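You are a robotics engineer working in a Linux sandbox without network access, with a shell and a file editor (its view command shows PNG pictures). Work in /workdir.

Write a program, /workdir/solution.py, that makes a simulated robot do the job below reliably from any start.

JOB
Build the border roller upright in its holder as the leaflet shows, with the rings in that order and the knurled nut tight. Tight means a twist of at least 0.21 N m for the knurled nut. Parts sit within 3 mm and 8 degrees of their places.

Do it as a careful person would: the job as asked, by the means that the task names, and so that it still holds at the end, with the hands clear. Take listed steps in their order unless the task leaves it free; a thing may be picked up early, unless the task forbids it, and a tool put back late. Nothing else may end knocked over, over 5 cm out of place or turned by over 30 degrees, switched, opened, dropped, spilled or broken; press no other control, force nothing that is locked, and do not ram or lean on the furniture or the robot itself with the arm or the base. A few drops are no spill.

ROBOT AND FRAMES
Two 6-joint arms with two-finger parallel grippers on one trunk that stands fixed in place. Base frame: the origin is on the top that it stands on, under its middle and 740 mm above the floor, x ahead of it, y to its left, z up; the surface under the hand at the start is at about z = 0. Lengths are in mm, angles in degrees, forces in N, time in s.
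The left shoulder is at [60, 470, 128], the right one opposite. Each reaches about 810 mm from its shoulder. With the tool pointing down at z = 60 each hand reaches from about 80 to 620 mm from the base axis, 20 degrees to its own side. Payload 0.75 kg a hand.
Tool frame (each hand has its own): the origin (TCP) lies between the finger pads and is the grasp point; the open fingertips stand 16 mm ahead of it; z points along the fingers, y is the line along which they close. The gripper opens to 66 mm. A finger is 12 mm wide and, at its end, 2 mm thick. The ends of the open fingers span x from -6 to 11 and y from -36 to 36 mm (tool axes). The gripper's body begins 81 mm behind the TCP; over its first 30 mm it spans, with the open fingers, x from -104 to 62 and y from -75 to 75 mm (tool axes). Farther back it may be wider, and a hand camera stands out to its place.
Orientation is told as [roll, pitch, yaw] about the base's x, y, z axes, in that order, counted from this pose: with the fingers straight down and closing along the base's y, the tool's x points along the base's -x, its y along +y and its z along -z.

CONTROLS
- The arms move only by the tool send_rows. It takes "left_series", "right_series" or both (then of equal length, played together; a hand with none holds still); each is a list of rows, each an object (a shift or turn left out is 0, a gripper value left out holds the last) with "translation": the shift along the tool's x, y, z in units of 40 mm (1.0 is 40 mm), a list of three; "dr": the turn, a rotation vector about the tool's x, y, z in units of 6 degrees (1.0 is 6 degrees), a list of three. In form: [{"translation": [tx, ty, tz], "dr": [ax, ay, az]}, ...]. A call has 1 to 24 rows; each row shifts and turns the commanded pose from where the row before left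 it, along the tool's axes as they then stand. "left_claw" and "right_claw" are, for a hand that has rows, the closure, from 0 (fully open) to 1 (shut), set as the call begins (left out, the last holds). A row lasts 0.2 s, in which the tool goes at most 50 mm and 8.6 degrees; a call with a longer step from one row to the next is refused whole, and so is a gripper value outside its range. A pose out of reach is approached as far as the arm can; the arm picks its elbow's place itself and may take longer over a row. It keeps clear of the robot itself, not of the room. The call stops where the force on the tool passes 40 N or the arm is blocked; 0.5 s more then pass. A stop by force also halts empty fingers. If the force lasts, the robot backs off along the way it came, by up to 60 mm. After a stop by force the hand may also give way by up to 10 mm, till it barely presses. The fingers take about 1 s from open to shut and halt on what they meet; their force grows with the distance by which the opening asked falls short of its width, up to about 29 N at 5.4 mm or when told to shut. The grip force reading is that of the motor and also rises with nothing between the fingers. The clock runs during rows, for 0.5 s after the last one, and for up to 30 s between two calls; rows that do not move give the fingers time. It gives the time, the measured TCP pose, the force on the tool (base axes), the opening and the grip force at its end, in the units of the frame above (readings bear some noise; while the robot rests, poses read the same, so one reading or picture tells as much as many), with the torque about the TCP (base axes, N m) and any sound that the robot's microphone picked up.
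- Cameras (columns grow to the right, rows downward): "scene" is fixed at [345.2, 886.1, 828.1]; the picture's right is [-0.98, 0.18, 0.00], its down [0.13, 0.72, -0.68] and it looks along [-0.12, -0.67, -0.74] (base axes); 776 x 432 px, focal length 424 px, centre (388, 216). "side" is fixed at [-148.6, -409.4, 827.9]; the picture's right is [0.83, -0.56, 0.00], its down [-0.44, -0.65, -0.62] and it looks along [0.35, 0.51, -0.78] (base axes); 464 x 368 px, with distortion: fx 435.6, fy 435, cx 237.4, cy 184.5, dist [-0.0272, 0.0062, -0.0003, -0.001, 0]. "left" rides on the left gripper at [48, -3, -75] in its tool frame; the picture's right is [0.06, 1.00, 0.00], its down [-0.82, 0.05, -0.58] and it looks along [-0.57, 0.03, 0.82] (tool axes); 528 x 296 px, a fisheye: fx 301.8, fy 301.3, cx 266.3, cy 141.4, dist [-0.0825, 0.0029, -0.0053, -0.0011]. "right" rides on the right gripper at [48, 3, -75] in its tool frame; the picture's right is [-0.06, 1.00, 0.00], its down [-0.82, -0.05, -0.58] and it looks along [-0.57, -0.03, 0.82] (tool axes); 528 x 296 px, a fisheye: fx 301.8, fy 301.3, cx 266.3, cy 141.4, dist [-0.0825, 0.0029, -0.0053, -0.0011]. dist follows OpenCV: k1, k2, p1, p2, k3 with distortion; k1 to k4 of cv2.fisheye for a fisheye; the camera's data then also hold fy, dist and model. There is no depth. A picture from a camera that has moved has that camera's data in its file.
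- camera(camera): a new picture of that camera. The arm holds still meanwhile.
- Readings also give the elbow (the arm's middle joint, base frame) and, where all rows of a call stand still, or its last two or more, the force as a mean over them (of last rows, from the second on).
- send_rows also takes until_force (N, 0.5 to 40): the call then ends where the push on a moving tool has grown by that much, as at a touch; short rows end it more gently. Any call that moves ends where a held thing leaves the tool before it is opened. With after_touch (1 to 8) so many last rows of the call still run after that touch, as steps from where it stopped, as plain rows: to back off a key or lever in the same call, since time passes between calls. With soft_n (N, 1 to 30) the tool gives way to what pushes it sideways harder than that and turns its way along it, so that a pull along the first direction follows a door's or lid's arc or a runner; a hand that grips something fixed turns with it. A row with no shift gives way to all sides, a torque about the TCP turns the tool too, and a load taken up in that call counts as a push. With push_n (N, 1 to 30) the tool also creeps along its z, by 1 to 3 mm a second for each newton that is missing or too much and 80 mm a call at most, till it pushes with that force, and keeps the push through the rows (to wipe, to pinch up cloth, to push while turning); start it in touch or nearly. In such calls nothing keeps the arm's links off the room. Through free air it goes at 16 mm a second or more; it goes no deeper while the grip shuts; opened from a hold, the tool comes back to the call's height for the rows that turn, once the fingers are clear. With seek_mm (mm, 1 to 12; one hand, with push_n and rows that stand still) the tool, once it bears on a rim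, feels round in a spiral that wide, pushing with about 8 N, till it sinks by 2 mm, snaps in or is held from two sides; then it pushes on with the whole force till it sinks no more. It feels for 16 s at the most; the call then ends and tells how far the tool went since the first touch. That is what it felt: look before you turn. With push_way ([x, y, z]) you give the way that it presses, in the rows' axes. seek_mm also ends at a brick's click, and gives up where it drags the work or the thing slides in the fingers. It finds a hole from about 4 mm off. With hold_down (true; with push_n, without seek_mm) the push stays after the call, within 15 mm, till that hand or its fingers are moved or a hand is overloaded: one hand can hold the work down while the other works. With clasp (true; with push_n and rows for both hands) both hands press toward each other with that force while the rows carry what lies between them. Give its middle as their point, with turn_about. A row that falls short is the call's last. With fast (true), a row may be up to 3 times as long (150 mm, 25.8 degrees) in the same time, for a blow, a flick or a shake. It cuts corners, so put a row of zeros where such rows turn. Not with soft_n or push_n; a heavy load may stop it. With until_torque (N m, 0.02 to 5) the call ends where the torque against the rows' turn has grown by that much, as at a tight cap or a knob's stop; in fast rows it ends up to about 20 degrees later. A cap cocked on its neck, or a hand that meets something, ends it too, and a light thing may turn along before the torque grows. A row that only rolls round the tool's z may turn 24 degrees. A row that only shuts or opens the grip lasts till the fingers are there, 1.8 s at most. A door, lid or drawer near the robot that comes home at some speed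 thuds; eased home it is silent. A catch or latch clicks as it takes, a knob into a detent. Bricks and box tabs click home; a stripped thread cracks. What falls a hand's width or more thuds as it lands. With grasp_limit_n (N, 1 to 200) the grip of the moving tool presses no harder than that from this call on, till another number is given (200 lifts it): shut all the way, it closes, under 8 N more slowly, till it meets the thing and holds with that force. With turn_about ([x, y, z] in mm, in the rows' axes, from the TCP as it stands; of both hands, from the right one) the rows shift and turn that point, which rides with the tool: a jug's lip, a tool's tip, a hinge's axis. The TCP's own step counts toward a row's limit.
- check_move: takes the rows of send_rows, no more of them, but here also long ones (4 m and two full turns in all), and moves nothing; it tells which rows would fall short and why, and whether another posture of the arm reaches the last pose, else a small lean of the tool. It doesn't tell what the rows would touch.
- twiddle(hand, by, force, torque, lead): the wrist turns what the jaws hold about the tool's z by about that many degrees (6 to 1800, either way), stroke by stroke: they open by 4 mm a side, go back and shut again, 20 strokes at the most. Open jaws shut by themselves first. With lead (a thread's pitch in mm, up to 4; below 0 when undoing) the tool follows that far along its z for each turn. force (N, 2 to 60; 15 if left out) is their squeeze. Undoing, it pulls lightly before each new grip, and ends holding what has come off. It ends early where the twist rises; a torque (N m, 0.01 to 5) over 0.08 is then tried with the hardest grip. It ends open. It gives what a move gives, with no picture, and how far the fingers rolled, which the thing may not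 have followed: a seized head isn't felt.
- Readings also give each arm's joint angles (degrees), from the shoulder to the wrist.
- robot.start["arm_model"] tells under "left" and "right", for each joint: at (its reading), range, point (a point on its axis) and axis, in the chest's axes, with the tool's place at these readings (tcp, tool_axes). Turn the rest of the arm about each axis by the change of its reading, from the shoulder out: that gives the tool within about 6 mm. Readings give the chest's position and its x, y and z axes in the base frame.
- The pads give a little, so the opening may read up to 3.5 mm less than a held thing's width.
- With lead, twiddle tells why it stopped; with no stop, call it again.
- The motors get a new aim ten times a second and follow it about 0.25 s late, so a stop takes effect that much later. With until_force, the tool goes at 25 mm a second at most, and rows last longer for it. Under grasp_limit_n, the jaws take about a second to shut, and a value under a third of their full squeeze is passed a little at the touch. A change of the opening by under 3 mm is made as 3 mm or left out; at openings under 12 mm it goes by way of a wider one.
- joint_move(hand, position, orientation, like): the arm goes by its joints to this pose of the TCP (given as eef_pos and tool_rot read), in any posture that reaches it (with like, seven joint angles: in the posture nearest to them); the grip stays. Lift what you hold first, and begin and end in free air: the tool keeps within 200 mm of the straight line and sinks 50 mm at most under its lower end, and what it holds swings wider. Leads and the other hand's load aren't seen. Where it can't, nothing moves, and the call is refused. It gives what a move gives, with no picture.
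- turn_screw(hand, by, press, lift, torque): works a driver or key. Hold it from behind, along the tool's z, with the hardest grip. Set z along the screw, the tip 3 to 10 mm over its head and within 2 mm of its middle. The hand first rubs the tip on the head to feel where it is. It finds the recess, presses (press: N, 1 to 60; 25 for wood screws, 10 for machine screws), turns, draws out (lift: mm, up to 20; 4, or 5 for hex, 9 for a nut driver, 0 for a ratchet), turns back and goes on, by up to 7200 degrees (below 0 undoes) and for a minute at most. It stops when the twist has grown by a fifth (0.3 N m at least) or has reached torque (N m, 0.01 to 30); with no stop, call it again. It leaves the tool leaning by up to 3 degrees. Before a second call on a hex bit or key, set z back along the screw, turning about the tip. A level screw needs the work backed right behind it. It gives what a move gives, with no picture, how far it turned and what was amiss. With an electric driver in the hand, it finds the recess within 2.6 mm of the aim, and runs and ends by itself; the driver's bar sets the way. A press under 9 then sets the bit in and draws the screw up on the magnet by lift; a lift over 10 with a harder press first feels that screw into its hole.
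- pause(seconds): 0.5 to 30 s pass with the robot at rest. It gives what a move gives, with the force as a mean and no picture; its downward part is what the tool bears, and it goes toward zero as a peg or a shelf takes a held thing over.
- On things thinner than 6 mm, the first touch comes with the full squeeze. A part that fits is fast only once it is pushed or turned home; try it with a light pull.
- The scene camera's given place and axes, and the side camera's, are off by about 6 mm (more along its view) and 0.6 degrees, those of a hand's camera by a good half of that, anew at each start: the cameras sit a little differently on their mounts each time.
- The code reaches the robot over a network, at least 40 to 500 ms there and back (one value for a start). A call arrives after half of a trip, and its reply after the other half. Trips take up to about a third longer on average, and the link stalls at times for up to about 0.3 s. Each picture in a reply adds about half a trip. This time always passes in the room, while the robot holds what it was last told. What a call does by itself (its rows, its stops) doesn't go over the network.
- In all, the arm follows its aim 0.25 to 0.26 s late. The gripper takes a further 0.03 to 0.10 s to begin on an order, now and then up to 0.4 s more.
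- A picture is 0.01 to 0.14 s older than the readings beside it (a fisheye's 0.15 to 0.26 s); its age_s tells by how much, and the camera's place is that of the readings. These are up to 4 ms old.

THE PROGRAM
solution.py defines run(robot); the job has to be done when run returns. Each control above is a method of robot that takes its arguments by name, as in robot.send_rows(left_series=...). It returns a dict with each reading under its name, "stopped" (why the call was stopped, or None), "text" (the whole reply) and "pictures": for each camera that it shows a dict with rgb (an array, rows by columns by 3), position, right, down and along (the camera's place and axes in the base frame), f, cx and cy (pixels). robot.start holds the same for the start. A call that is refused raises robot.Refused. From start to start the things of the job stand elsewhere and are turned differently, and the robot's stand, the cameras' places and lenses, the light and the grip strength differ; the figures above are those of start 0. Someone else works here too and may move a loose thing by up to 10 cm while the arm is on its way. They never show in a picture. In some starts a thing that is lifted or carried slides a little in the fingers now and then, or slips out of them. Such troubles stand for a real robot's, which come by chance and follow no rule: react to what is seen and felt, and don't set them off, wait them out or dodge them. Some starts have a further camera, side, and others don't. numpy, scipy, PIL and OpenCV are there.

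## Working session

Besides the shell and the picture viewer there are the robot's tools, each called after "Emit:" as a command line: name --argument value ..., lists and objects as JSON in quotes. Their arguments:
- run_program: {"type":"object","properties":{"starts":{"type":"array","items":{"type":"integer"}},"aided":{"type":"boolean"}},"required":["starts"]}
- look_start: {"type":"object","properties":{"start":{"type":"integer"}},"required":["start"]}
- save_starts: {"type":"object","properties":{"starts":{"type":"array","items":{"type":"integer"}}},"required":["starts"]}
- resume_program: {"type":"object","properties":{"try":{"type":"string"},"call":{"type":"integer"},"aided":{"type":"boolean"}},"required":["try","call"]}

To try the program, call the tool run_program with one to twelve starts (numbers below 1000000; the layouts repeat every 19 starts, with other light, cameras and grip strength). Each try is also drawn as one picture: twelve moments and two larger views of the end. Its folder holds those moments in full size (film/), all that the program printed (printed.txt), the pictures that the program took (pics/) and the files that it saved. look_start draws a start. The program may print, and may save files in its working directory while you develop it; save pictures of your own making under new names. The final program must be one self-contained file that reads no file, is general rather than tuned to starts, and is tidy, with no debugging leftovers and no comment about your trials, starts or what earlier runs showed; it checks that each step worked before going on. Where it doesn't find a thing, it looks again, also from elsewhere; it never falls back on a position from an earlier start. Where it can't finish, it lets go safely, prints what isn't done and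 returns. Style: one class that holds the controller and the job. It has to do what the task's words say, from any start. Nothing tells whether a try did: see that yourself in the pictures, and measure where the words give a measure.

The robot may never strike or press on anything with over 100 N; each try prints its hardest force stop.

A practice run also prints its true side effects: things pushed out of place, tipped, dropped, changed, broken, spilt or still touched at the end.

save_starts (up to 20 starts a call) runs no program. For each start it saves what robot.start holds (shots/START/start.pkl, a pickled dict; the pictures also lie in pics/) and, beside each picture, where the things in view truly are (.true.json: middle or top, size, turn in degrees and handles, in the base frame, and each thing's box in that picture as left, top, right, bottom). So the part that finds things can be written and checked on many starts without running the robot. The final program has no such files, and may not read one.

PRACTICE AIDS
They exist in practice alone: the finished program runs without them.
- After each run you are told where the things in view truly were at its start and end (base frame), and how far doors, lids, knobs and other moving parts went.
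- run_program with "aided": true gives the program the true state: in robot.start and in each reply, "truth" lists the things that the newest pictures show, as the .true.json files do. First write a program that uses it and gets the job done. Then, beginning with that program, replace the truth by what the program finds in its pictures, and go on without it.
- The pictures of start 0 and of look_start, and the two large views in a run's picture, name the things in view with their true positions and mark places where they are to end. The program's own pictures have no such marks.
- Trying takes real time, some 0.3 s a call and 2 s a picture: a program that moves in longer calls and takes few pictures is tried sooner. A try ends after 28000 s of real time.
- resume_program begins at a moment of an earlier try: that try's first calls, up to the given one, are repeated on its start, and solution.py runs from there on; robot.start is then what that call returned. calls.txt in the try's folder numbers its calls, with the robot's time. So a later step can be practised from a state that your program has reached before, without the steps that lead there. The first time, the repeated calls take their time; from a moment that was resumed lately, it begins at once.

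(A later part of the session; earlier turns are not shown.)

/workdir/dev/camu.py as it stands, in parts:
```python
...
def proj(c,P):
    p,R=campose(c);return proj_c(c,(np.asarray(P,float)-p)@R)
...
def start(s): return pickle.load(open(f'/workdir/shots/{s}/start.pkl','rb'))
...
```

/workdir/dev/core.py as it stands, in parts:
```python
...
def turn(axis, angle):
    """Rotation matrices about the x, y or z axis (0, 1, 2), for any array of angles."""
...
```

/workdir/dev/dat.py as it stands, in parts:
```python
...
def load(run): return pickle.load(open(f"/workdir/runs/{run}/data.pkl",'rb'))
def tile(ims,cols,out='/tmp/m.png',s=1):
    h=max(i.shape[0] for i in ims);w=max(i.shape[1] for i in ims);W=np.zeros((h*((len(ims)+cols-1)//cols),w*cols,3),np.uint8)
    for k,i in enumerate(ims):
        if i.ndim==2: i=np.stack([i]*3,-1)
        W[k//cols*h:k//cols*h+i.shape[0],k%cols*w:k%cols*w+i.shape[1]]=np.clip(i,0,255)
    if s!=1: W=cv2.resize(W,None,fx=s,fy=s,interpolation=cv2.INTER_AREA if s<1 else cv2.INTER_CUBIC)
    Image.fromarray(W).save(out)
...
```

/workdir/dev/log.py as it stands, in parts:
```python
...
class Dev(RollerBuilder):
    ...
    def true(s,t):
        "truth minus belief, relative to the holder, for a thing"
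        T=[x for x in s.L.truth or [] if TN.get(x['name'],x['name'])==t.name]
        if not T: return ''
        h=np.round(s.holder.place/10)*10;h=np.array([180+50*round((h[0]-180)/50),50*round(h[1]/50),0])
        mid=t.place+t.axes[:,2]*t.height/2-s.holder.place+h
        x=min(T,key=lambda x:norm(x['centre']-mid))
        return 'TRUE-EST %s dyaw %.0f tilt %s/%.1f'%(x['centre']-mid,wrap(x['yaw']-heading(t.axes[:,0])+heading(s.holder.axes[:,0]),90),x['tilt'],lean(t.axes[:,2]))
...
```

```bash
cd /workdir; cat src/p7*.py src/p9*.py; cat dev/log.py dev/t5.py dev/build.py dev/sub.py dev/off.py dev/nt.sh
```

```text
    # ---------------------------------------------------------------- building

    def best_goal(self, arm, place):
        """The axes in which to bring the load to the roller, the nearer to how it is held now the better; None if none does."""
        goals = self.goals(arm.held)
        apart = np.abs(self.solve(arm, *self.tool_pose(place, goals, arm.grip)) - self.joints(arm)).max(-1)
        costs = self.roller_cost(arm, arm.held, arm.grip, goals) + np.minimum(apart, 60) / 15 + apart / 200
        return goals[costs.argmin()] if np.isfinite(costs.min()) else None

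    def hover(self, arm, place):
        """Brings the load precisely to a place over the roller; gives its axes there, or None."""
        goal = self.best_goal(arm, place)
        if goal is None or not self.travel(arm, self.solve(arm, *self.tool_pose(place + 2 * UP, goal, arm.grip)), 30):
            return None
        if not self.measure_held(arm) or (goal := self.best_goal(arm, place)) is None:
            return None
        tcp, axes = self.tool_pose(place, goal, arm.grip)
        if norm(to_vector(self.pose(arm)[1].T @ axes)) > 20:
            self.travel(arm, self.solve(arm, tcp, axes), 25)
        else:
            self.line(arm, tcp, axes, 6)
        self.settle(arm, tcp, axes, 0.9)
        return goal if self.holds(arm) else None

    def ease_in(self, arm, place, goal):
        """Lowers the load to a place, with a wriggle where it catches; tells whether it got there."""
        tcp, axes = self.tool_pose(place, goal, arm.grip)
        if self.lower(arm, tcp, axes, 4, 4) > 3.5 and self.holds(arm):
            share = np.sin(np.linspace(0, np.pi, 24))
            steps = turn(2, np.linspace(0, 900, 24))[..., 0] * 6 * share[:, None]
            self.shift(arm, steps, 9 * share * np.sin(np.arange(24) * 0.9), (place - tcp) * [1, 1, 0])
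        return self.holds(arm) and self.pose(arm)[0][2] - tcp[2] < 3.5

    def engage(self, arm, rim, depths):
        """Lines the load up over the roller's rim and eases it down by each of the depths; gives its axes, or None."""
        for _ in range(4):
            goal = self.hover(arm, rim + HOVER * UP)
            if goal is None or all(self.ease_in(arm, rim - depth * UP, goal) for depth in depths):
                return goal
            self.line(arm, *self.tool_pose(rim + HOVER * UP, goal, arm.grip), 8, free=False)
        return None

    def side_views(self, arm, target, count):
        return self.look_round(arm, self.viewpoints(arm, target, (190, 230), (15, 30)), count)

    def seat_spindle(self, arm):
        """Stands the spindle in the holder; tells whether it is seen to sit there."""
        seat = self.holder.place + SEAT * UP
        goal = self.engage(arm, self.holder.place + BOSS_TOP * UP, [10])
        if goal is None:
            return False
        self.lower(arm, *self.tool_pose(seat - 3 * UP, goal, arm.grip), 6)
        spindle = self.let_go(arm)
        spindle.place, spindle.axes = seat, goal
        self.loose.append(spindle)
        self.withdraw(arm, 95)
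        seen = new_spindle(seat, goal)
        if snap(seen, self.side_views(arm, seat + 90 * UP, 2), (1, 1, 3, 1, 1, 1)) > 0.5 and norm(seen.place - seat) < 3:
            self.loose, self.spindle = without(self.loose, spindle), spindle
            self.fixtures.append(spindle)
            return True
        self.search(seat)
        return False

    def lowest_reach(self, arm, goal):
        """How low the hand can take its load down the spindle, which it then meets with its body."""
        heights = np.arange(self.stack_top(), SEAT + STUD_TOP)
        places = self.spindle.place * [1, 1, 0] + heights[:, None] * UP
        room = self.clearance(arm, self.solve(arm, *self.tool_pose(places, goal, arm.grip)), FULL_OPENING, self.stack)
        return heights[min(np.flatnonzero(np.r_[True, room < 4])[-1], len(heights) - 1)]

    def thread(self, arm):
        """Slides a ring, spacer or end disc onto the spindle; tells whether it is seen to sit on the stack."""
        top = self.spindle.place + STUD_TOP * UP
        goal = self.engage(arm, top, np.unique(np.minimum([9, 23, 33], top[2] - self.stack_top())))
        if goal is None:
            return False
        low = self.spindle.place * [1, 1, 0] + self.lowest_reach(arm, goal) * UP
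        self.lower(arm, *self.tool_pose(low, goal, arm.grip), 12, 8)
        hand = self.tool_pose(top + HOVER * UP, goal, arm.grip)
        part = self.let_go(arm)
        self.line(arm, *hand, 15)
        return self.check_stack(arm, part)

    def check_stack(self, arm, part):
        """Looks for a part along the spindle; it joins the stack if it sits on it, and is loose again if it hangs higher."""
        seat = self.spindle.place * [1, 1, 0] + self.stack_top() * UP
        views = []
        for count in (2, 3):
            views += self.side_views(arm, seat + part.height * UP, count)
            for rise in np.arange(0, SEAT + STUD_TOP - seat[2] + 2, 5):
                part.place, part.axes = seat + rise * UP, self.spindle.axes
                if (snap(part, views, STACKED, (4, 2.5)) > 0.5 and part.place[2] > seat[2] - 4
                        and part.name in names_for(face_colour(part, views))):
                    seated = part.place[2] < seat[2] + 5
                    (self.stack if seated else self.loose).append(part)
                    return seated
        self.search(seat)
        return False

    def twist(self, arm, readings=1):
        """The torque that the wrist bears against tightening, as a mean of some readings."""
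        replies = [self.now] + [self.send(arm, [{}] * 2) for _ in range(readings - 1)]
        return -np.mean([reply[arm.name + "_torque"] for reply in replies], axis=0) @ forward(arm.side, arm.read)[1][:, 2]

    def regrip(self, arm, wrist):
        """Opens, turns the wrist to an angle and grips the nut on the stud again, with the fingertips clear of the end disc."""
        tcp = self.spindle.place * [1, 1, 0] + (self.stack_top() + 20.5) * UP
        for _ in range(4):
            self.set_opening(arm, 44)
            self.roll(arm, wrist - arm.side * arm.aim[5])
            self.settle(arm, tcp, turn(2, heading(self.pose(arm)[1][:, 1]) - 90) @ DOWN, 1.3, 2.5)
            self.set_opening(arm, 0, grasp_limit_n=200)
            if self.holds(arm) and abs(self.pose(arm)[0][2] - tcp[2]) < 2.7:
                break
        return self.holds(arm)

    def stroke(self, arm, idle):
        """Turns the nut by one stroke, slowly once it resists; gives the most twist it bore, and whether the pads slipped.

        `idle` gathers the readings of the freely running nut, which show the wrist's own friction.
        """
        width, most = arm.opening, 0.0
        self.shift(arm, -2 * UP[None])
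        while most < 1.4 * TIGHT and (room := STROKE - arm.side * arm.aim[5]) > 5:
            stopped = self.roll(arm, min(room, 40 if most < 0.1 else 10))
            reading, friction = self.twist(arm), np.median(idle)
            if reading > friction + 0.1:
                reading = self.twist(arm, 5)
            elif most < 0.1:
                idle.append(reading)
            width, most = max(width, arm.opening), max(most, reading - friction)
            if stopped or arm.opening < width - 0.75:
                return most, True
        return most, False

    def tighten(self, arm):
        """Runs the nut down till it is tight or the pads keep slipping; gives the strokes that it ran free and the twist borne."""
        idle, free, borne, slips = [0.04] * 3, 0, 0.0, 0
        for count in range(18):
            if count and not self.regrip(arm, -STROKE):
                break
            most, slipped = self.stroke(arm, idle)
            borne = max(borne, most)
            free += borne < 0.15
            slips += slipped and most > 0.15
            if borne > (1.4 if slips < 2 else 1.1) * TIGHT or slips > 4:
                break
        return free, borne

    def screw_on(self, arm):
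        """Sets the nut on the stud and tightens it; tells whether it is seen to sit on the stack."""
        if self.engage(arm, self.spindle.place + STUD_TOP * UP, [6]) is None:
            return False
        free, borne = self.tighten(arm)
        for _ in range(2):
            if free < 3 and self.holds(arm):  # a nut that binds so soon sits askew on the thread
                for _ in range(free + 2):
                    self.regrip(arm, STROKE)
                    self.roll(arm, -2 * STROKE)
                self.regrip(arm, -STROKE)
                free, borne = self.tighten(arm)
        nut = self.let_go(arm)
        self.withdraw(arm, 12)
        if self.check_stack(arm, nut):
            if borne < TIGHT:
                raise RuntimeError(f"the nut was seen to bear only {borne:.2f} N m")
            return True
        if borne > 0.15:
            raise RuntimeError("the nut binds, but is not seen to sit on the end disc")
        return False

    def add(self, name):
        """Brings a thing of this name to the roller, as often as it takes."""
        mount = {"spindle": self.seat_spindle, "nut": self.screw_on}.get(name, self.thread)
        for attempt in range(10):
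            things = [thing for thing in self.loose if self.on_spindle(thing)] or self.find(name)
            if not things:
                raise RuntimeError(f"no {name} was found")
            way = self.plan(things, max(attempt - 1, 0))
            if not np.isfinite(way.cost):
                raise RuntimeError(f"the {name} is out of reach")
            if self.pick(way.arm, way.thing, way.grip):
                if way.relay:
                    self.set_down(way.arm, *way.relay)
                elif mount(way.arm):
                    return
            if way.arm.held:
                self.empty_hand(way.arm)
        raise RuntimeError(f"the {name} would not go on")

    def build(self):
        """Does the job, and leaves both hands empty and clear whatever happens."""
        steps = ["spindle", *LEAFLET_ORDER, "nut"]
        try:
            self.survey()
            while steps:
                self.add(steps[0])
                steps.pop(0)
        except (RuntimeError, self.robot.Refused) as trouble:
            print(f"Stopped: {trouble}. Not done: {', '.join(steps)}.")
        for arm in self.arms:
            if arm.held:
                self.empty_hand(arm)
            self.park(arm)


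def run(robot):
    RollerBuilder(robot).build()
import pickle,time,traceback
np.set_printoptions(precision=1,suppress=True,linewidth=200)
class Logged:
    def __init__(s,robot):
        s.r=robot;s.start=robot.start;s.Refused=robot.Refused;s.log=[];s.truth={};s.dev=None
    def __getattr__(s,name):
        def f(**k):
            o=getattr(s.r,name)(**k)
            if o.get('truth'): s.truth=o['truth']
            s.log.append((name,k,{a:b for a,b in o.items() if a!='pictures'}))
            odd=[l for l in o['text'].split('\n') if l and not l.startswith(('left_','right_','chest','clock','left joints','right joints','truth'))]
            if (odd or o.get('stopped')) and name not in('camera',) and s.dev: s.dev.say('!!',name,o.get('stopped'),' / '.join(odd)[:330])
            return o
        return f
TN={'dot ring':'blue ring','diamond ring':'red ring','bar ring':'yellow ring','cross ring':'green ring','knurled nut':'nut'}
def short(x):
    if isinstance(x,(float,np.floating)): return '%.2f'%x
    if isinstance(x,SimpleNamespace): return getattr(x,'name','ns')
    if isinstance(x,np.ndarray) and x.ndim>1: return 'M'
    if isinstance(x,(list,tuple)): return '('+','.join(short(y) for y in x)+')'
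    return str(x)
class Dev(RollerBuilder):
    def __init__(s,robot):
        s.L=Logged(robot);s.shots=[];s.tag='survey';s.lines=[];s.depth=0;s.states={};super().__init__(s.L);s.L.dev=s
    def say(s,*a): s.lines.append('[%d|%d] '%(len(s.L.log),len(s.shots))+' '*s.depth+' '.join(short(x) for x in a))
    def photograph(s,arm):
        v=super().photograph(arm)
        s.shots.append(dict(hand=arm.name,tag=s.tag,pic=dict(rgb=v.rgb),read=v.read,now={k:x for k,x in s.now.items() if k!='pictures'},truth=s.L.truth,call=len(s.L.log),fit=arm.fit.copy(),rising=arm.rising.copy(),things=s.state(),held=arm.held and (arm.held.name,arm.grip)));return v
    def state(s): return [(t.name,t.place.copy(),t.axes.copy()) for t in s.loose if t is not None]
    def true(s,t):
        "truth minus belief, relative to the holder, for a thing"
        T=[x for x in s.L.truth or [] if TN.get(x['name'],x['name'])==t.name]
        if not T: return ''
        h=np.round(s.holder.place/10)*10;h=np.array([180+50*round((h[0]-180)/50),50*round(h[1]/50),0])
        mid=t.place+t.axes[:,2]*t.height/2-s.holder.place+h
        x=min(T,key=lambda x:norm(x['centre']-mid))
        return 'TRUE-EST %s dyaw %.0f tilt %s/%.1f'%(x['centre']-mid,wrap(x['yaw']-heading(t.axes[:,0])+heading(s.holder.axes[:,0]),90),x['tilt'],lean(t.axes[:,2]))
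    def snapshot(s):
        th=lambda t:(t.name,t.place,t.axes)
        return dict(arms=[dict(fit=a.fit,aim=a.aim,rising=a.rising,extra_lag=a.extra_lag.copy(),sight=a.sight,grip=a.grip,mount=a.mount,held=a.held and th(a.held)) for a in s.arms],holder=(s.holder.place,s.holder.axes),spindle=s.spindle and th(s.spindle),loose=[th(t) for t in s.loose],stack=[th(t) for t in s.stack],leaflet=(s.fixtures[1].place,s.fixtures[1].axes) if hasattr(s.fixtures[1],'place') else None)
    def save(s,**k):
        T={}
        for x in s.shots:
            if x['tag']=='survey':
                for t in x['truth'] or []: T[(t['name'],tuple(t['centre']))]=t
        pickle.dump(dict(start=s.L.start,shots=s.shots,truth=list(T.values()),log=s.L.log,fits=[a.fit for a in s.arms],holder=s.holder and (s.holder.place,s.holder.axes),states=s.states,base=getattr(s,'base',0),**k),open('data.pkl','wb'))
        open('notes.txt','w').write('\n'.join(s.lines)+'\n')
def trace(name,before=None,after=None):
    base=getattr(RollerBuilder,name)
    def f(s,*a,**k):
        m=before(s,*a) if before else None
        s.depth+=1
        try: r=base(s,*a,**k)
        finally: s.depth-=1
        x=after(s,r,m,*a) if after else [r]
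        if x is not None: s.say(name,*x)
        return r
    setattr(Dev,name,f)
def _err(s,arm,tcp): return s.pose(arm)[0]-tcp
def _add(s,name):
    s.tag=name;s.say('=====',name);s.states[len(s.L.log)]=s.snapshot()
trace('add',_add,lambda s,r,m,*a:None)
trace('survey',None,lambda s,r,m:[s.holder.place,[t.name for t in s.loose],s.arms[0].fit,s.arms[1].fit])
trace('calibrate');trace('check_stack',None,lambda s,r,m,arm,p:[r,'dz',p.place[2]+p.height-s.stack_top(),s.true(p)])
trace('plan',lambda s,*a:time.time(),lambda s,r,m,*a:[r.thing.place,r.cost,'%.1fs'%(time.time()-m)]+([r.arm.name,'lean',lean((r.thing.axes@r.grip[1])[:,2]),'relay',r.relay and r.relay[0]] if np.isfinite(r.cost) else []))
trace('confirm',lambda s,t,v:t.place,lambda s,r,m,t,v:[r,support(t,[v]),t.place-m,s.true(t)])
trace('settle',lambda s,*a:len(s.L.log),lambda s,r,m,arm,tcp,*a:[len(s.L.log)-m,_err(s,arm,tcp)])
trace('lower',lambda s,*a:len(s.L.log),lambda s,r,m,arm,tcp,*a:[len(s.L.log)-m,'z',tcp[2],_err(s,arm,tcp),'F',np.array(s.now[arm.name+'_ft_force'])])
trace('measure_held',lambda s,arm:s.carried(arm),lambda s,r,m,arm:[r,arm.opening]+(['moved',(arm.held.place-m[0])@s.pose(arm)[1],'tilt',to_vector(arm.held.axes@m[1].T)@s.pose(arm)[1],s.true(arm.held)] if r else []))
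trace('travel',None,lambda s,r,m,arm,goal,*a:None if r else ['FAILED',arm.name,s.joints(arm),goal])
trace('ease_in',None,lambda s,r,m,*a:None if r else ['FAILED'])
trace('search',None,lambda s,r,m,p:[p,[t.name for t in s.loose]])
trace('twist',None,lambda s,r,m,arm,n=1:[n,r,'j6 %.0f'%arm.read[5],'z %.1f'%s.pose(arm)[0][2],arm.opening] if n>1 else None)
trace('regrip',lambda s,*a:s.states.__setitem__(len(s.L.log),s.snapshot()),lambda s,r,m,arm,w:[r,s.pose(arm)[0]-s.holder.place,arm.opening,s.now[arm.name+'_gripper_force']])
for n in('stroke','tighten','screw_on','pick','set_down','empty_hand','seat_spindle','thread','lowest_reach'): trace(n)
def _hover(s,r,m,arm,p):
    s.states[len(s.L.log)]=s.snapshot();return [r is not None,s.joints(arm)]
trace('hover',None,_hover)
def make(name,place,axes): return new_spindle(place,axes) if name=='spindle' else new_part(name,place,axes)
def restore(s,S):
    for a,d in zip(s.arms,S['arms']):
        for k,v in d.items(): setattr(a,k,v)
        a.held=d['held'] and make(*d['held'])
    s.holder=new_holder(*S['holder']);s.spindle=S['spindle'] and make(*S['spindle']);s.loose=[make(*t) for t in S['loose']];s.stack=[make(*t) for t in S['stack']]
    place,sl=S['leaflet'];axes=sl@turn(1,-LEAFLET_SLANT)
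    leaf=SimpleNamespace(place=place,axes=sl,solids=[slab(place+sl@[60,0,150],sl,np.array([64,216,156])),slab(place+axes@[120,0,20],axes,np.array([90,216,20]))])
    s.fixtures=[s.holder,leaf,SimpleNamespace(solids=[slab(s.holder.place+[80,150,0],np.eye(3),np.array([36,36,32]))])]+([s.spindle] if s.spindle else [])
def last_reply(D,n): return [l[2] for l in D['log'][:n] if 'left_tool_rot' in l[2]][-1]
def resumed(robot,runs):
    "runs: {(run,call)}; picks the one whose readings match"
    now=robot.start if 'left_eef_pos' in robot.start else robot.pause(seconds=0.5)
    for run,call in runs:
        D=pickle.load(open(f'/workdir/runs/{run}/data.pkl','rb'));n=call-D.get('base',0);L=last_reply(D,n)
        if max(norm(np.subtract(L[k],now[k])) for k in('left_eef_pos','right_eef_pos'))<4: break
    else: raise Exception('no match')
    class R:
        start=D['start'];Refused=robot.Refused
        def __getattr__(s,k): return getattr(robot,k)
    b=Dev(R());restore(b,D['states'][max(k for k in D['states'] if k<=n)]);b.take_readings(now);b.base=call+(now is not robot.start);return b
def run(robot):
    b=Dev(robot);t0=time.time()
    try: b.build()
    except Exception: b.say(traceback.format_exc());print('CRASH')
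    b.say('real',time.time()-t0,'cpu',time.process_time());b.save()
import sys,glob,os
# build.py [tail.py] : concatenates the pieces into solution.py
src='/workdir/src/'
parts=sorted(glob.glob(src+'p[0-8]*.py'))
txt=''.join(open(p).read() for p in parts)
open('/workdir/dev/core.py','w').write(txt)
if len(sys.argv)>1:
    txt+='\n\n'+open('/workdir/dev/log.py').read()+'\n\n'+''.join(open(a).read() for a in sys.argv[1:])
else: txt+=open(src+'p9_run.py').read()
open('/workdir/solution.py','w').write(txt)
compile(txt,'solution.py','exec');print(len(txt.split('\n')),'lines')
def sub(f,a,b):
    p='/workdir/src/'+f;s=open(p).read();assert s.count(a)==1,(f,s.count(a),a);open(p,'w').write(s.replace(a,b))
def between(f,a,b,new):
    p='/workdir/src/'+f;s=open(p).read();assert s.count(a)==1,(f,s.count(a),a);i=s.index(a);j=s.index(b,i+1) if b else len(s);open(p,'w').write(s[:i]+new+s[j:])
from dat import *
import core
exec(open('/workdir/dev/log.py').read())
def at(run,call):
    D=load(run);b=RollerBuilder(SimpleNamespace(start=D['start']));n=call-D.get('base',0);restore(b,D['states'][n]);b.take_readings(last_reply(D,n));return D,b
def views_of(D,b,idx):
    A={a.name:a for a in b.arms};out=[]
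    for i in idx:
        s=D['shots'][i];v=View(arm=A[s['hand']],read=s['read'],opening=s['now'][s['hand']+'_opening'],rgb=s['pic']['rgb'],tag=s['tag']);out.append(b.develop(v))
    return out
def near(run,call):
    D=load(run);n=max(k for k in D['states'] if k<=call);b=RollerBuilder(SimpleNamespace(start=D['start']));restore(b,D['states'][n]);b.take_readings(last_reply(D,call));return D,b
#!/bin/bash
# short notes
grep -v -E " lower | settle |lowest_reach|pick True|thread True| twist | regrip True| stroke |hover True|measure_held True|confirm True" /workdir/runs/$1/notes.txt | cut -c1-${2:-150}
```

```bash
cd /workdir; cat dev/dat.py dev/x5.py dev/world.py dev/x2.py; ls dev runs | head -120; ls shots
```

```text
from core import *
import pickle,glob
from PIL import Image
np.set_printoptions(precision=2,suppress=True,linewidth=200)
def load(run): return pickle.load(open(f"/workdir/runs/{run}/data.pkl",'rb'))
def tile(ims,cols,out='/tmp/m.png',s=1):
    h=max(i.shape[0] for i in ims);w=max(i.shape[1] for i in ims);W=np.zeros((h*((len(ims)+cols-1)//cols),w*cols,3),np.uint8)
    for k,i in enumerate(ims):
        if i.ndim==2: i=np.stack([i]*3,-1)
        W[k//cols*h:k//cols*h+i.shape[0],k%cols*w:k%cols*w+i.shape[1]]=np.clip(i,0,255)
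    if s!=1: W=cv2.resize(W,None,fx=s,fy=s,interpolation=cv2.INTER_AREA if s<1 else cv2.INTER_CUBIC)
    Image.fromarray(W).save(out)
import time,json
class View(SimpleNamespace):
    __eq__=object.__eq__;__hash__=object.__hash__
def rebuild(run):
    D=load(run);b=RollerBuilder(SimpleNamespace(start=D['start']));A={a.name:a for a in b.arms}
    V=[View(arm=A[s['hand']],read=s['read'],opening=s['now'][s['hand']+'_opening'],rgb=s['pic']['rgb'],tag=s['tag']) for s in D['shots']]
    for a in b.arms: b.learn_sight(a,[v for v in V if v.arm is a and v.tag=='survey'])
    for v in V: b.develop(v)
    return D,b,V
def overlay(v,things,z=2,crop=None,size=90,gain=1):
    im=np.clip(v.rgb*float(gain),0,255).astype(np.uint8)
    if crop is not None:
        c=np.round(project(v,np.array(crop,float))).astype(int);o=c-size;im=cv2.getRectSubPix(im,(2*size+1,2*size+1),(float(c[0]),float(c[1])))
    else: o=np.zeros(2)
    im=cv2.resize(im,None,fx=z,fy=z,interpolation=cv2.INTER_CUBIC)
    for t in things:
        P,_=t.outline((eye(v)[0]-t.place)@t.axes)
        for u in project(v,P@t.axes.T+t.place):
            if np.abs(u).max()<2000: cv2.circle(im,tuple(np.round(((u-o+.5)*z-.5)*16).astype(int)),12,(255,0,0),-1,cv2.LINE_AA,4)
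    return im[::-1,::-1]
NAMES={'dot ring':'blue ring','diamond ring':'red ring','bar ring':'yellow ring','cross ring':'green ring','knurled nut':'nut'}
def cal(run):
    import os
    D,b,V=rebuild(run);f=f'/tmp/cal_{run}.pkl'
    if os.path.exists(f):
        fits,p,R=pickle.load(open(f,'rb'));b.holder=new_holder(p,R)
        for a,x in zip(b.arms,fits): a.fit=x
    else:
        assert b.find_holder([v for v in V if v.tag=='survey']);assert b.calibrate(V);pickle.dump(([a.fit for a in b.arms],b.holder.place,b.holder.axes),open(f,'wb'))
    T=D['truth'];blk=[t for t in T if t['name']=='spindle block'][0];h=np.array(blk['centre'])*[1,1,0]-[80,150,0]
    for t in T:
        t['name']=NAMES.get(t['name'],t['name']);t['p']=b.holder.axes@(np.array(t['centre'])-h)+b.holder.place;t['y']=t['yaw']+heading(b.holder.axes[:,0])
    return D,b,V,T
from off import *
import sys
def survey_views(run):
    D=load(run);b=RollerBuilder(SimpleNamespace(start=D['start']));restore(b,D['states'][min(D['states'])])
    V=views_of(D,b,[i for i,s in enumerate(D['shots']) if s['tag']=='survey']);T=D['truth']
    blk=[t for t in T if t['name']=='spindle block'][0];h=np.array(blk['centre'])*[1,1,0]-[80,150,0]
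    for t in T: t['name']=NAMES.get(t['name'],t['name']);t['p']=b.holder.axes@(np.array(t['centre'])-h)+b.holder.place
    return D,b,V,T
if __name__=='__main__':
  ims=[]
  for run in('017_start19','017_start30','010_start4'):
    D,b,V,T=survey_views(run);V=V[:30];P=spot_parts(V,WORK_AREA)
    for t in T:
        if t['name'] in SIZES and min(norm((p.place-t['p'])[:2]) for p in P)>8:
            p=new_part(t['name'],t['p']*[1,1,0],np.eye(3));sh=in_sight(p.place,V);grid=plane(around(p.place,40),11,2.);f=edge_field(V,grid)[0]
            print(run,t['name'],t['centre'],len(sh),[int(norm(eye(v)[0]-p.place)) for v in sh],'match %.2f'%match_outline(f,*circle(SIZES[p.name][0],0,120)[:2],2.)[15:25,15:25].max(),'snap %.2f'%snap(p,sh,FLAT,(4,2.5)),face_colour(p,sh),'hole %.3f'%read_hole(p,sh))
            ims+=[overlay(v,[p],3,p.place+10*UP,30) for v in (sh*6)[:6]]
  tile(ims,6)
from dat import *
def truth(n):
    T={}
    for f in glob.glob(f'/workdir/shots/{n}/pics/*.true.json'):
        for t in json.load(open(f))['things']: T[(t['name'],tuple(t['centre']))]=t
    return list(T.values())
def world(n,cls=RollerBuilder):
    st=pickle.load(open(f'/workdir/shots/{n}/start.pkl','rb'));b=cls(SimpleNamespace(start=st));T=truth(n)
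    blk=[t for t in T if t['name']=='spindle block'][0];h=np.array(blk['centre'])*[1,1,0]-[80,150,0]
    b.holder=new_holder(h,np.eye(3));lf=[t for t in T if t['name']=='leaflet'][0]
    axes=turn(2,lf['yaw']+90);sl=axes@turn(1,30);place=np.array(lf['centre'])*[1,1,0]-axes@[76,0,0]
    leaf=SimpleNamespace(place=place,axes=sl,solids=[slab(place+sl@[60,0,150],sl,np.array([64,216,156])),slab(place+axes@[120,0,20],axes,np.array([90,216,20]))])
    cl=SimpleNamespace(solids=[slab(np.array(blk['centre'])*[1,1,0],np.eye(3),np.array([36,36,32]))]+[post(np.array(t['centre']),45,120) for t in T if 'bottle' in t['name']])
    b.fixtures=[b.holder,leaf,cl]
    for t in T:
        nm=NAMES.get(t['name'],t['name'])
        if nm in SIZES: b.loose.append(new_part(nm,np.array(t['centre'])*[1,1,0.],turn(2,t['yaw'])))
        if nm=='spindle' and t['tilt']<10: b.loose.append(new_spindle(np.array(t['centre'])*[1,1,0.],turn(2,t['yaw'])))
    for a in b.arms: a.read=a.aim=PARKED.copy()
    return b,T
def stack_all(b):
    b.loose=[t for t in b.loose if t.name=='nut'];b.spindle=new_spindle(b.holder.place+SEAT*UP,np.eye(3));b.fixtures.append(b.spindle)
    for n in LEAFLET_ORDER: b.stack.append(new_part(n,b.holder.place+b.stack_top()*UP,np.eye(3)))
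if __name__=='__main__':
    for n in range(19):
        b,T=world(n);k=len(b.loose);stack_all(b)
        if not b.loose: print(n,'no nut');continue
        nut=b.loose[0];out=[]
        for a in b.arms:
            g=b.grips(nut);m=lean(g[1][...,2])<1;g=(g[0][m],g[1][m])
            j=b.solve(a,b.holder.place+178*UP,DOWN)
            out+=[a.name,'pick %.1f'%b.table_cost(a,nut,g,nut.place,nut.axes).min(),'roll %.1f'%b.roller_cost(a,nut,g,np.eye(3)).min(),'elbow %.0f'%j[2]]
        print(n,k,b.holder.place[:2],nut.place[:2],*out)
from world import *
def show(w): return '%s %.1f lean %.0f'%(w.arm.name[0],w.cost,lean((w.thing.axes@w.grip[1])[:,2]))+(' ->%s'%w.relay[0][:2].round() if w.relay else '')
for n in range(19):
    b,T=world(n);out=[];t0=time.time()
    for name in ['spindle',*LEAFLET_ORDER,'nut']:
        if name=='spindle' and not b.known(name):
            t=[t for t in T if t['name']=='spindle'][0];ax=turn(2,0)@turn(0,90);b.loose.append(new_spindle(np.array(t['centre'])-78.5*ax[:,2],ax))
        for k in range(3):
            w=b.plan(b.known(name),0)
            if w.cost>4.5 or w.relay: out.append(name+': '+show(w))
            if not w.relay: break
            w.thing.place,w.thing.axes=w.relay
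        b.loose=without(b.loose,w.thing)
        if name=='spindle': b.spindle=new_spindle(b.holder.place+SEAT*UP,np.eye(3));b.fixtures.append(b.spindle)
        else: b.stack.append(new_part(name,b.holder.place+b.stack_top()*UP,np.eye(3)))
    print(n,b.holder.place[:2],'%.0fs'%(time.time()-t0),'; '.join(out))
dev:
ba.py
ba_run.py
ba_run2.py
base0.py
build.py
bun.py
camu.py
core.py
cover.py
dat.py
e1.py
e2.py
e3.py
e4.py
fr.py
grip.py
k3.py
k4.py
kfit.py
kfit2.py
kin.py
l2.py
l3.py
l4.py
l5.py
lag.py
log.py
mont.py
nt.sh
nutlib.py
off.py
old.py
r1.py
r2.py
r3.py
r4.py
rect.py
sub.py
t1.py
t2.py
t3.py
t4.py
t5.py
t6.py
t7.py
world.py
x1.py
x2.py
x3.py
x4.py
x5.py

runs:
002_start0
003_start0
004_start10
005_start10
006_start0
006_start12
007_start1
007_start12
008_start0
009_start1
009_start4
010_start1
010_start4
011_start4
012_start4
013_start4
014_start4
015_start1
016_start1
017_start19
017_start21
017_start22
017_start24
017_start25
017_start26
017_start27
017_start30
0
1
10
11
12
13
14
15
16
17
18
19
2
3
4
5
6
7
8
9
```

View /workdir/start0/pics/000_scene.png

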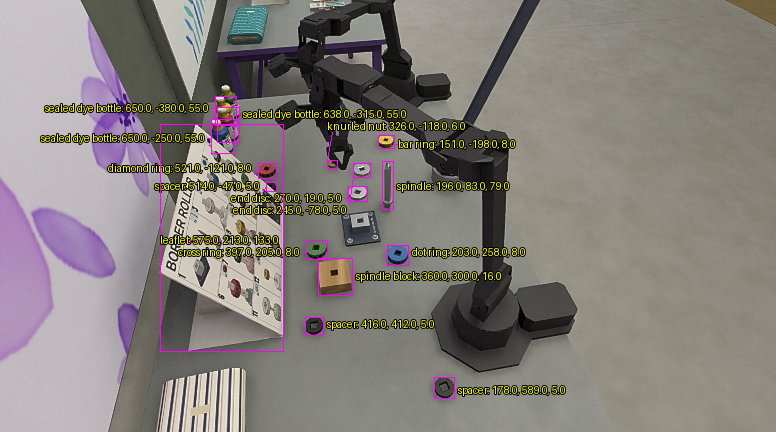

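```bash
cd /workdir/dev; cat rect.py; ls ../shots/3/pics; python3 - <<'E'
import json
for n in range(20):
    import glob
    for f in glob.glob(f'/workdir/shots/{n}/pics/*scene.true.json'):
        for t in json.load(open(f))['things']:
            if t['name']=='leaflet': print(n,t)
E
```

```text
from camu import *
from PIL import Image
def rectify(c,cx,cy,z,half,res):
    n=int(2*half/res); g=(np.arange(n)-n/2+.5)*res
    X,Y=np.meshgrid(cx-g,cy-g,indexing='ij')
    uv=proj(c,np.stack([X,Y,np.full_like(X,z)],-1)).astype(np.float32)
    return cv2.remap(c['rgb'],uv[...,0],uv[...,1],cv2.INTER_CUBIC)
def pics(run):
    L=pickle.load(open(f'/workdir/runs/{run}/log.pkl','rb'));out=[];last=None
    for n,k,o in L:
        if 'left_eef_pos' in o: last=o
        if n=='camera': out.append((k['camera'],o['pictures'][k['camera']],last,o.get('truth')))
    return out
000_left.json
000_left.png
000_left.true.json
000_right.json
000_right.png
000_right.true.json
000_scene.json
000_scene.png
000_scene.true.json
000_side.json
000_side.png
000_side.true.json
0 {'name': 'leaflet', 'centre': [575.0, 213.0, 133.0], 'size': [420.0, 193.0, 265.0], 'yaw': -91.0, 'tilt': 0, 'foot_top_z': [0.0, 265.0], 'box': [160, 124, 283, 351]}
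1 {'name': 'leaflet', 'centre': [574.0, 3.0, 133.0], 'size': [420.0, 193.0, 265.0], 'yaw': -88.0, 'tilt': 0, 'foot_top_z': [0.0, 265.0], 'box': [453, 82, 692, 285]}
2 {'name': 'leaflet', 'centre': [547.0, 112.0, 133.0], 'size': [420.0, 193.0, 265.0], 'yaw': -79.0, 'tilt': 0, 'foot_top_z': [0.0, 265.0], 'box': [414, 111, 554, 260]}
3 {'name': 'leaflet', 'centre': [509.0, 160.0, 133.0], 'size': [420.0, 193.0, 265.0], 'yaw': -90.0, 'tilt': 0, 'foot_top_z': [0.0, 265.0], 'box': [160, 64, 348, 268]}
4 {'name': 'leaflet', 'centre': [610.0, -31.0, 133.0], 'size': [420.0, 193.0, 265.0], 'yaw': -91.0, 'tilt': 0, 'foot_top_z': [0.0, 265.0], 'box': [207, 86, 377, 275]}
5 {'name': 'leaflet', 'centre': [574.0, 36.0, 133.0], 'size': [420.0, 193.0, 265.0], 'yaw': -94.0, 'tilt': 0, 'foot_top_z': [0.0, 265.0], 'box': [383, 59, 559, 245]}
6 {'name': 'leaflet', 'centre': [631.0, 33.0, 133.0], 'size': [420.0, 193.0, 265.0], 'yaw': -101.0, 'tilt': 0, 'foot_top_z': [0.0, 265.0], 'box': [104, 121, 243, 361]}
7 {'name': 'leaflet', 'centre': [567.0, -30.0, 133.0], 'size': [420.0, 193.0, 265.0], 'yaw': -88.0, 'tilt': 0, 'foot_top_z': [0.0, 265.0], 'box': [264, 82, 391, 217]}
8 {'name': 'leaflet', 'centre': [622.0, 7.0, 133.0], 'size': [420.0, 193.0, 265.0], 'yaw': -97.0, 'tilt': 0, 'foot_top_z': [0.0, 265.0], 'box': [376, 242, 660, 432]}
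9 {'name': 'leaflet', 'centre': [629.0, -66.0, 133.0], 'size': [420.0, 193.0, 265.0], 'yaw': -86.0, 'tilt': 0, 'foot_top_z': [0.0, 265.0], 'box': [180, 8, 387, 179]}
10 {'name': 'leaflet', 'centre': [630.0, -71.0, 133.0], 'size': [420.0, 193.0, 265.0], 'yaw': -83.0, 'tilt': 0, 'foot_top_z': [0.0, 265.0], 'box': [122, 129, 308, 360]}
11 {'name': 'leaflet', 'centre': [480.0, 105.0, 133.0], 'size': [420.0, 193.0, 265.0], 'yaw': -90.0, 'tilt': 0, 'foot_top_z': [0.0, 265.0], 'box': [438, 93, 604, 275]}
12 {'name': 'leaflet', 'centre': [583.0, -40.0, 133.0], 'size': [420.0, 193.0, 265.0], 'yaw': -88.0, 'tilt': 0, 'foot_top_z': [0.0, 265.0], 'box': [203, 58, 421, 263]}
13 {'name': 'leaflet', 'centre': [639.0, 130.0, 133.0], 'size': [420.0, 193.0, 265.0], 'yaw': -88.0, 'tilt': 0, 'foot_top_z': [0.0, 265.0], 'box': [410, 41, 585, 227]}
14 {'name': 'leaflet', 'centre': [575.0, -131.0, 133.0], 'size': [420.0, 193.0, 265.0], 'yaw': -94.0, 'tilt': 0, 'foot_top_z': [0.0, 265.0], 'box': [255, 27, 429, 204]}
15 {'name': 'leaflet', 'centre': [520.0, -27.0, 133.0], 'size': [420.0, 193.0, 265.0], 'yaw': -96.0, 'tilt': 0, 'foot_top_z': [0.0, 265.0], 'box': [398, 37, 660, 280]}
16 {'name': 'leaflet', 'centre': [591.0, 99.0, 133.0], 'size': [420.0, 193.0, 265.0], 'yaw': -91.0, 'tilt': 0, 'foot_top_z': [0.0, 265.0], 'box': [429, 41, 623, 255]}
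17 {'name': 'leaflet', 'centre': [634.0, -21.0, 133.0], 'size': [420.0, 193.0, 265.0], 'yaw': -92.0, 'tilt': 0, 'foot_top_z': [0.0, 265.0], 'box': [87, 90, 278, 419]}
18 {'name': 'leaflet', 'centre': [585.0, 70.0, 133.0], 'size': [420.0, 193.0, 265.0], 'yaw': -80.0, 'tilt': 0, 'foot_top_z': [0.0, 265.0], 'box': [229, 115, 358, 260]}
19 {'name': 'leaflet', 'centre': [575.0, 213.0, 133.0], 'size': [420.0, 193.0, 265.0], 'yaw': -91.0, 'tilt': 0, 'foot_top_z': [0.0, 265.0], 'box': [196, 151, 334, 395]}
```

```bash
cd /workdir/dev; cat camu.py | head -40; cat > y1.py <<'E'
from dat import *
from camu import proj
ims=[]
for n in range(20):
    st=pickle.load(open(f'/workdir/shots/{n}/start.pkl','rb'))
    lf=[t for t in json.load(open(f'/workdir/shots/{n}/pics/000_scene.true.json'))['things'] if t['name']=='leaflet'][0]
    axes=turn(2,lf['yaw']+90);sl=axes@turn(1,30);place=np.array(lf['centre'])*[1,1,0]-axes@[76,0,0]
    v,u=np.meshgrid(np.arange(310,-10,-1.2),np.arange(220,-220,-1.2),indexing='ij')
    P=place+u[...,None]*sl[:,1]+v[...,None]*sl[:,2]
    best=None
    for k in('scene','side'):
        if k not in st['pictures']: continue
        c=st['pictures'][k];uv=proj(c,P).astype(np.float32)
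        im=cv2.remap(c['rgb'],uv[...,0],uv[...,1],cv2.INTER_CUBIC)
        area=abs(np.cross(uv[0,-1]-uv[0,0],uv[-1,0]-uv[0,0]))*(im.mean(-1)>90).mean()**2
        if best is None or area>best[0]: best=(area,im)
    im=best[1].copy();cv2.putText(im,str(n),(5,20),0,.7,(255,0,0),2);ims.append(im)
tile(ims,5)
E
python3 y1.py 2>&1 | tail -3
```

```text
import numpy as np, cv2, json, pickle
def campose(c): return np.array(c['position'],float), np.stack([c['right'],c['down'],c['along']],1).astype(float)
def proj_c(c,X):
    X=np.asarray(X,float)
    fx=c['f'];fy=c.get('fy',fx);m=c.get('model')
    if m=='fisheye':
        r=np.hypot(X[...,0],X[...,1]);th=np.arctan2(r,X[...,2]);k=c['dist'];t2=th*th
        s=th*(1+t2*(k[0]+t2*(k[1]+t2*(k[2]+t2*k[3]))))/np.maximum(r,1e-9)
        x=X[...,0]*s;y=X[...,1]*s
    else:
        x=X[...,0]/X[...,2];y=X[...,1]/X[...,2]
        if m:
            k1,k2,p1,p2,k3=c['dist'];r2=x*x+y*y;g=1+r2*(k1+r2*(k2+r2*k3))
            x,y=x*g+2*p1*x*y+p2*(r2+2*x*x),y*g+p1*(r2+2*y*y)+2*p2*x*y
    return np.stack([c['cx']+fx*x,c['cy']+fy*y],-1)
def proj(c,P):
    p,R=campose(c);return proj_c(c,(np.asarray(P,float)-p)@R)
def ray_c(c,uv):
    uv=np.asarray(uv,float);fx=c['f'];fy=c.get('fy',fx);m=c.get('model')
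    x=(uv[...,0]-c['cx'])/fx;y=(uv[...,1]-c['cy'])/fy
    if m=='fisheye':
        rd=np.hypot(x,y);th=rd.copy();k=c['dist']
        for _ in range(12):
            t2=th*th;th=rd/(1+t2*(k[0]+t2*(k[1]+t2*(k[2]+t2*k[3]))))
        s=np.sin(th)/np.maximum(rd,1e-9)
        return np.stack([x*s,y*s,np.cos(th)],-1)
    if m:
        k1,k2,p1,p2,k3=c['dist'];x0,y0=x,y
        for _ in range(8):
            r2=x*x+y*y;g=1+r2*(k1+r2*(k2+r2*k3))
            x,y=(x0-2*p1*x*y-p2*(r2+2*x*x))/g,(y0-p1*(r2+2*y*y)-2*p2*x*y)/g
    d=np.stack([x,y,np.ones_like(x)],-1);return d/np.linalg.norm(d,axis=-1,keepdims=True)
def ray(c,uv):
    p,R=campose(c);return ray_c(c,uv)@R.T
def hit(c,uv,z):
    p,R=campose(c);d=ray(c,uv);return p+d*((z-p[2])/d[...,2])[...,None]
def start(s): return pickle.load(open(f'/workdir/shots/{s}/start.pkl','rb'))
def truth(s):
    return json.load(open(f'/workdir/shots/{s}/pics/000_scene.true.json'))['things']
/workdir/dev/y1.py:15: DeprecationWarning: Arrays of 2-dimensional vectors are deprecated. Use arrays of 3-dimensional vectors instead. (deprecated in NumPy 2.0)
  area=abs(np.cross(uv[0,-1]-uv[0,0],uv[-1,0]-uv[0,0]))*(im.mean(-1)>90).mean()**2
```

View /tmp/m.png

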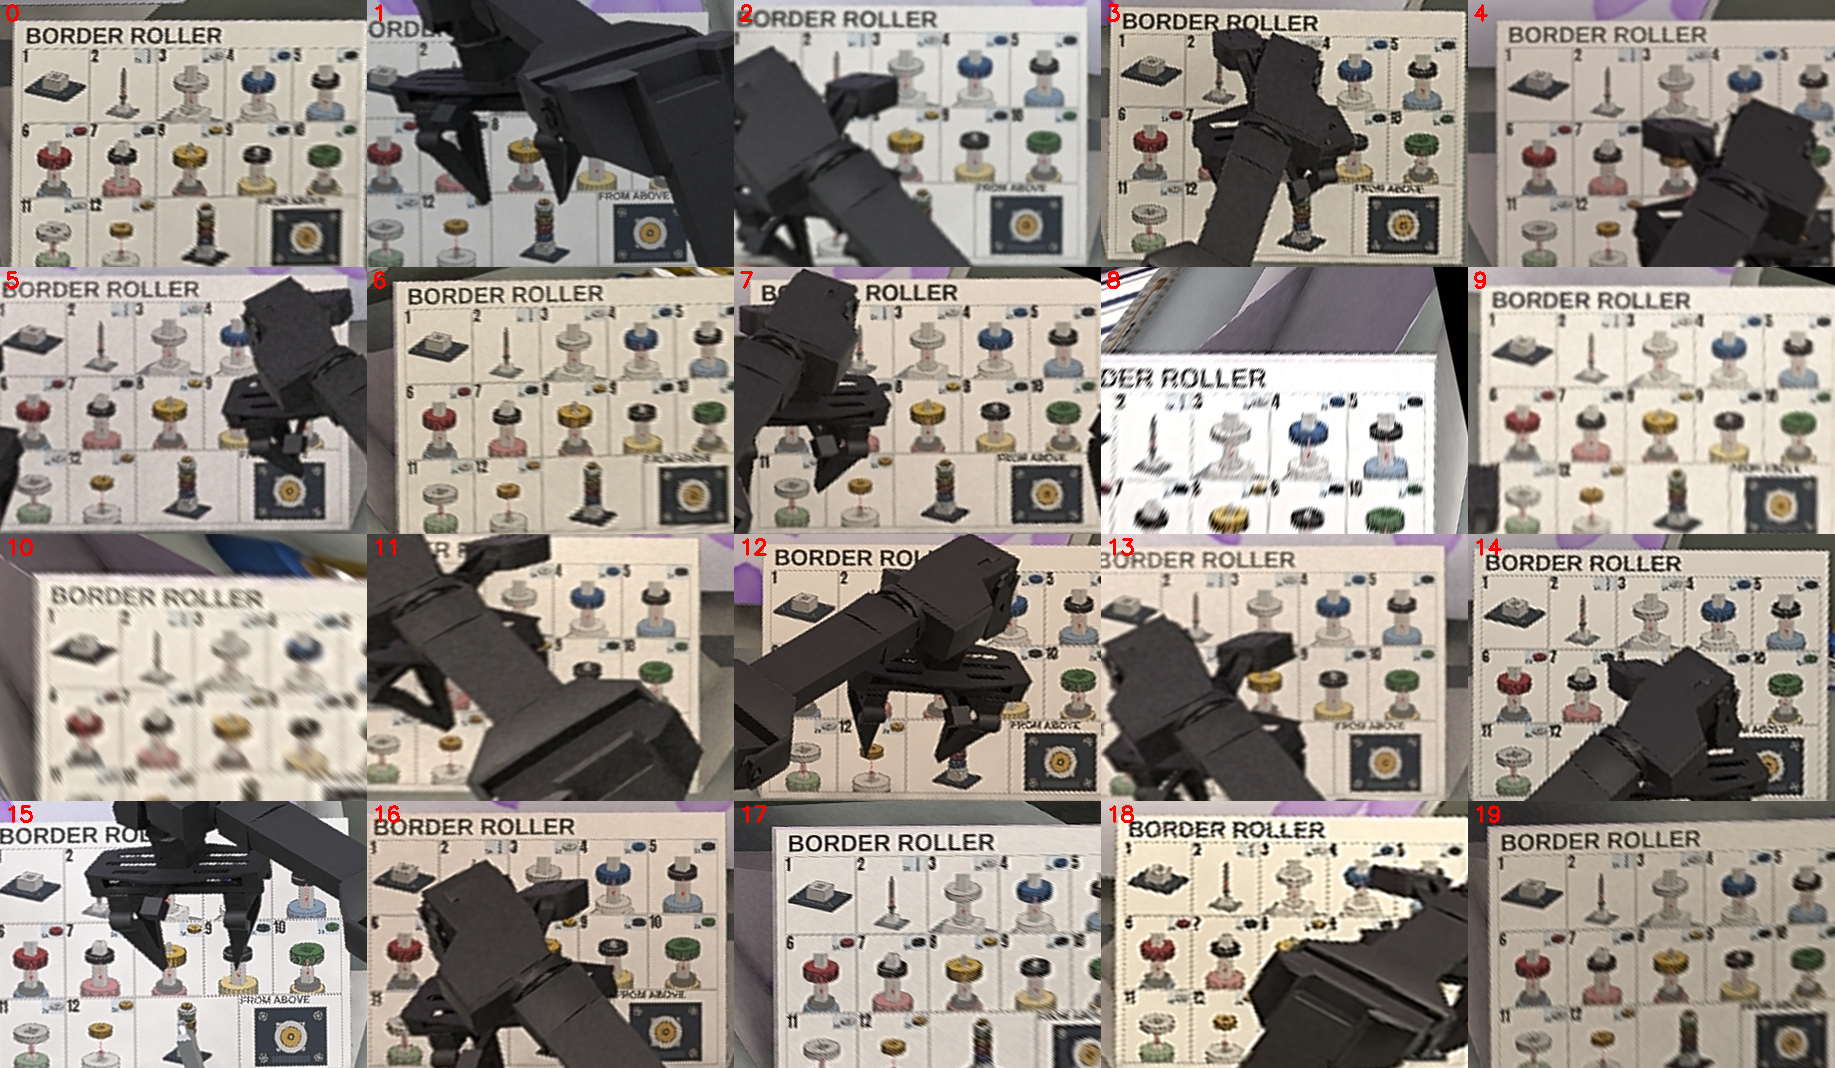

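```bash
cd /workdir/runs; ls 017_start21; cat 017_start21/printed.txt | head -30; sed -n '/===== nut/,$p' 017_start21/notes.txt | cut -c1-170
```

```text
calls.txt
data.pkl
film
film.png
notes.txt
pics
printed.txt
solution.py
[496|93] ===== nut
[496|93]  plan [373.7  48.5   0. ] 3.58 0.5s left lean 0.00 relay None
[501|94]   confirm False 1.00 [-0.  -0.3  0. ] TRUE-EST [0.4 0.1 0. ] dyaw 20 tilt 0/0.0
[514|98]   search [373.7  48.5   0. ] (nut)
[514|98]  pick False
[514|98]  plan [373.8  48.1   0. ] 3.58 0.5s left lean 0.00 relay None
[518|99]   confirm False 1.00 [-0.2  0.1  0. ] TRUE-EST [0.4 0.1 0. ] dyaw 20 tilt 0/0.0
[531|103]   search [373.8  48.1   0. ] (nut)
[531|103]  pick False
[531|103]  plan [373.8  48.1   0. ] 3.74 0.6s left lean 0.00 relay None
[534|104]   confirm True 0.97 [0.2 0.5 0. ] TRUE-EST [ 0.  -0.4  0. ] dyaw 20 tilt 0/0.0
[536|104]   settle 0 [-0.  -0.1  0.9]
[537|104]   lower 1 z 17.50 [ 0.3 -0.5 -0.1] F [ 2.4 -2.1  4.6]
[542|105]   measure_held True 31.10 moved [-0.1 -0.1 -0.8] tilt [ -0.    0.2 -19.9] TRUE-EST [-0.3 -0.2  0. ] dyaw 0 tilt 0/0.4
[542|105]  pick True
[545|106]    measure_held True 31.10 moved [ 1.4  0.2 -1.6] tilt [ 0.2 -0.2 -0. ] TRUE-EST [ 1.2  0.7 -2.1] dyaw -0 tilt 0/0.5
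[550|106]    settle 4 [-0.1  0.7  0.7]
[550|106]   hover True [58.8 14.5 78.7 -0.2 87.2 88.5]
[552|106]    lower 2 z 175.72 [-0.1 -3.1  2. ] F [ 4.8 -7.3 14.2]
[559|106]    stroke (0.03,False)
[562|106]     settle 1 [-1.  -0.7  0.1]
[563|106]    regrip True [ -0.7  -1.1 175.9] 30.70 20.00
[572|106]    stroke (0.03,False)
[576|106]     settle 2 [-0.1 -0.2 -1.6]
[577|106]    regrip True [  0.2  -0.2 172.8] 30.70 19.70
[586|106]    stroke (0.05,False)
[591|106]     settle 3 [-0.9  0.3  0.5]
[592|106]    regrip True [  0.9  -0.7 175. ] 30.70 19.70
[601|106]    stroke (0.02,False)
[605|106]     settle 2 [-0.3  0.2  0.9]
[606|106]    regrip True [ -0.3   0.5 175.4] 30.70 19.50
[615|106]    stroke (0.06,False)
[618|106]     settle 1 [ 0.8 -0.6 -1.2]
[619|106]    regrip True [  0.9  -1.  173.5] 31.10 20.30
[628|106]    stroke (0.05,False)
[631|106]     settle 1 [ 0.3 -0.3 -0.2]
[632|106]    regrip True [ -0.2   0.8 174.9] 31.10 19.90
[641|106]    stroke (0.04,False)
[646|106]     settle 3 [0.3 0.1 0.2]
[647|106]    regrip True [ -0.3   0.9 174.8] 31.10 19.80
[654|106]     twist 5 0.13 j6 75 z 175.0 31.10
[659|106]     twist 5 0.21 j6 35 z 174.9 30.70
[664|106]     twist 5 0.24 j6 25 z 174.8 30.70
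[669|106]     twist 5 0.25 j6 15 z 174.9 30.30
[669|106]    stroke (0.20,True)
[675|106]     settle 4 [-0.6 -0.8  0.2]
[676|106]    regrip True [ -0.2  -0.5 175.2] 30.70 19.50
[682|106]     twist 5 0.21 j6 116 z 175.5 30.30
[683|106]     !! send_rows stopped in row 2 (left hand): the held thing left the tool; the commanded pose is now the measured one stopped in row 2 (left hand): the held t
[683|106]    stroke (0.16,True)
[690|106]     settle 5 [0.2 0.5 0.1]
[691|106]    regrip True [  0.2   0.7 173.5] 31.10 20.00
[697|106]     twist 5 0.12 j6 114 z 173.3 31.10
[702|106]     twist 5 0.16 j6 74 z 172.7 30.70
[707|106]     twist 5 0.13 j6 64 z 172.7 30.70
[712|106]     twist 5 0.14 j6 54 z 172.3 31.10
[717|106]     twist 5 0.11 j6 44 z 172.3 31.10
[722|106]     twist 5 0.17 j6 34 z 172.0 30.70
[727|106]     twist 5 0.23 j6 25 z 171.9 30.70
[733|106]     twist 5 0.21 j6 5 z 171.5 30.70
[738|106]     twist 5 0.28 j6 -5 z 171.6 31.10
[743|106]     twist 5 0.21 j6 -15 z 171.5 31.10
[748|106]     twist 5 0.16 j6 -26 z 171.6 30.30
[748|106]    stroke (0.24,True)
[748|106]   tighten (7,0.24)
[769|111]   check_stack True dz 3.46 TRUE-EST [-0.4 -0.  -4.5] dyaw -35 tilt 0/0.0
[769|111]  screw_on True
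[770|111] real 1565.60 cpu 43.74
```

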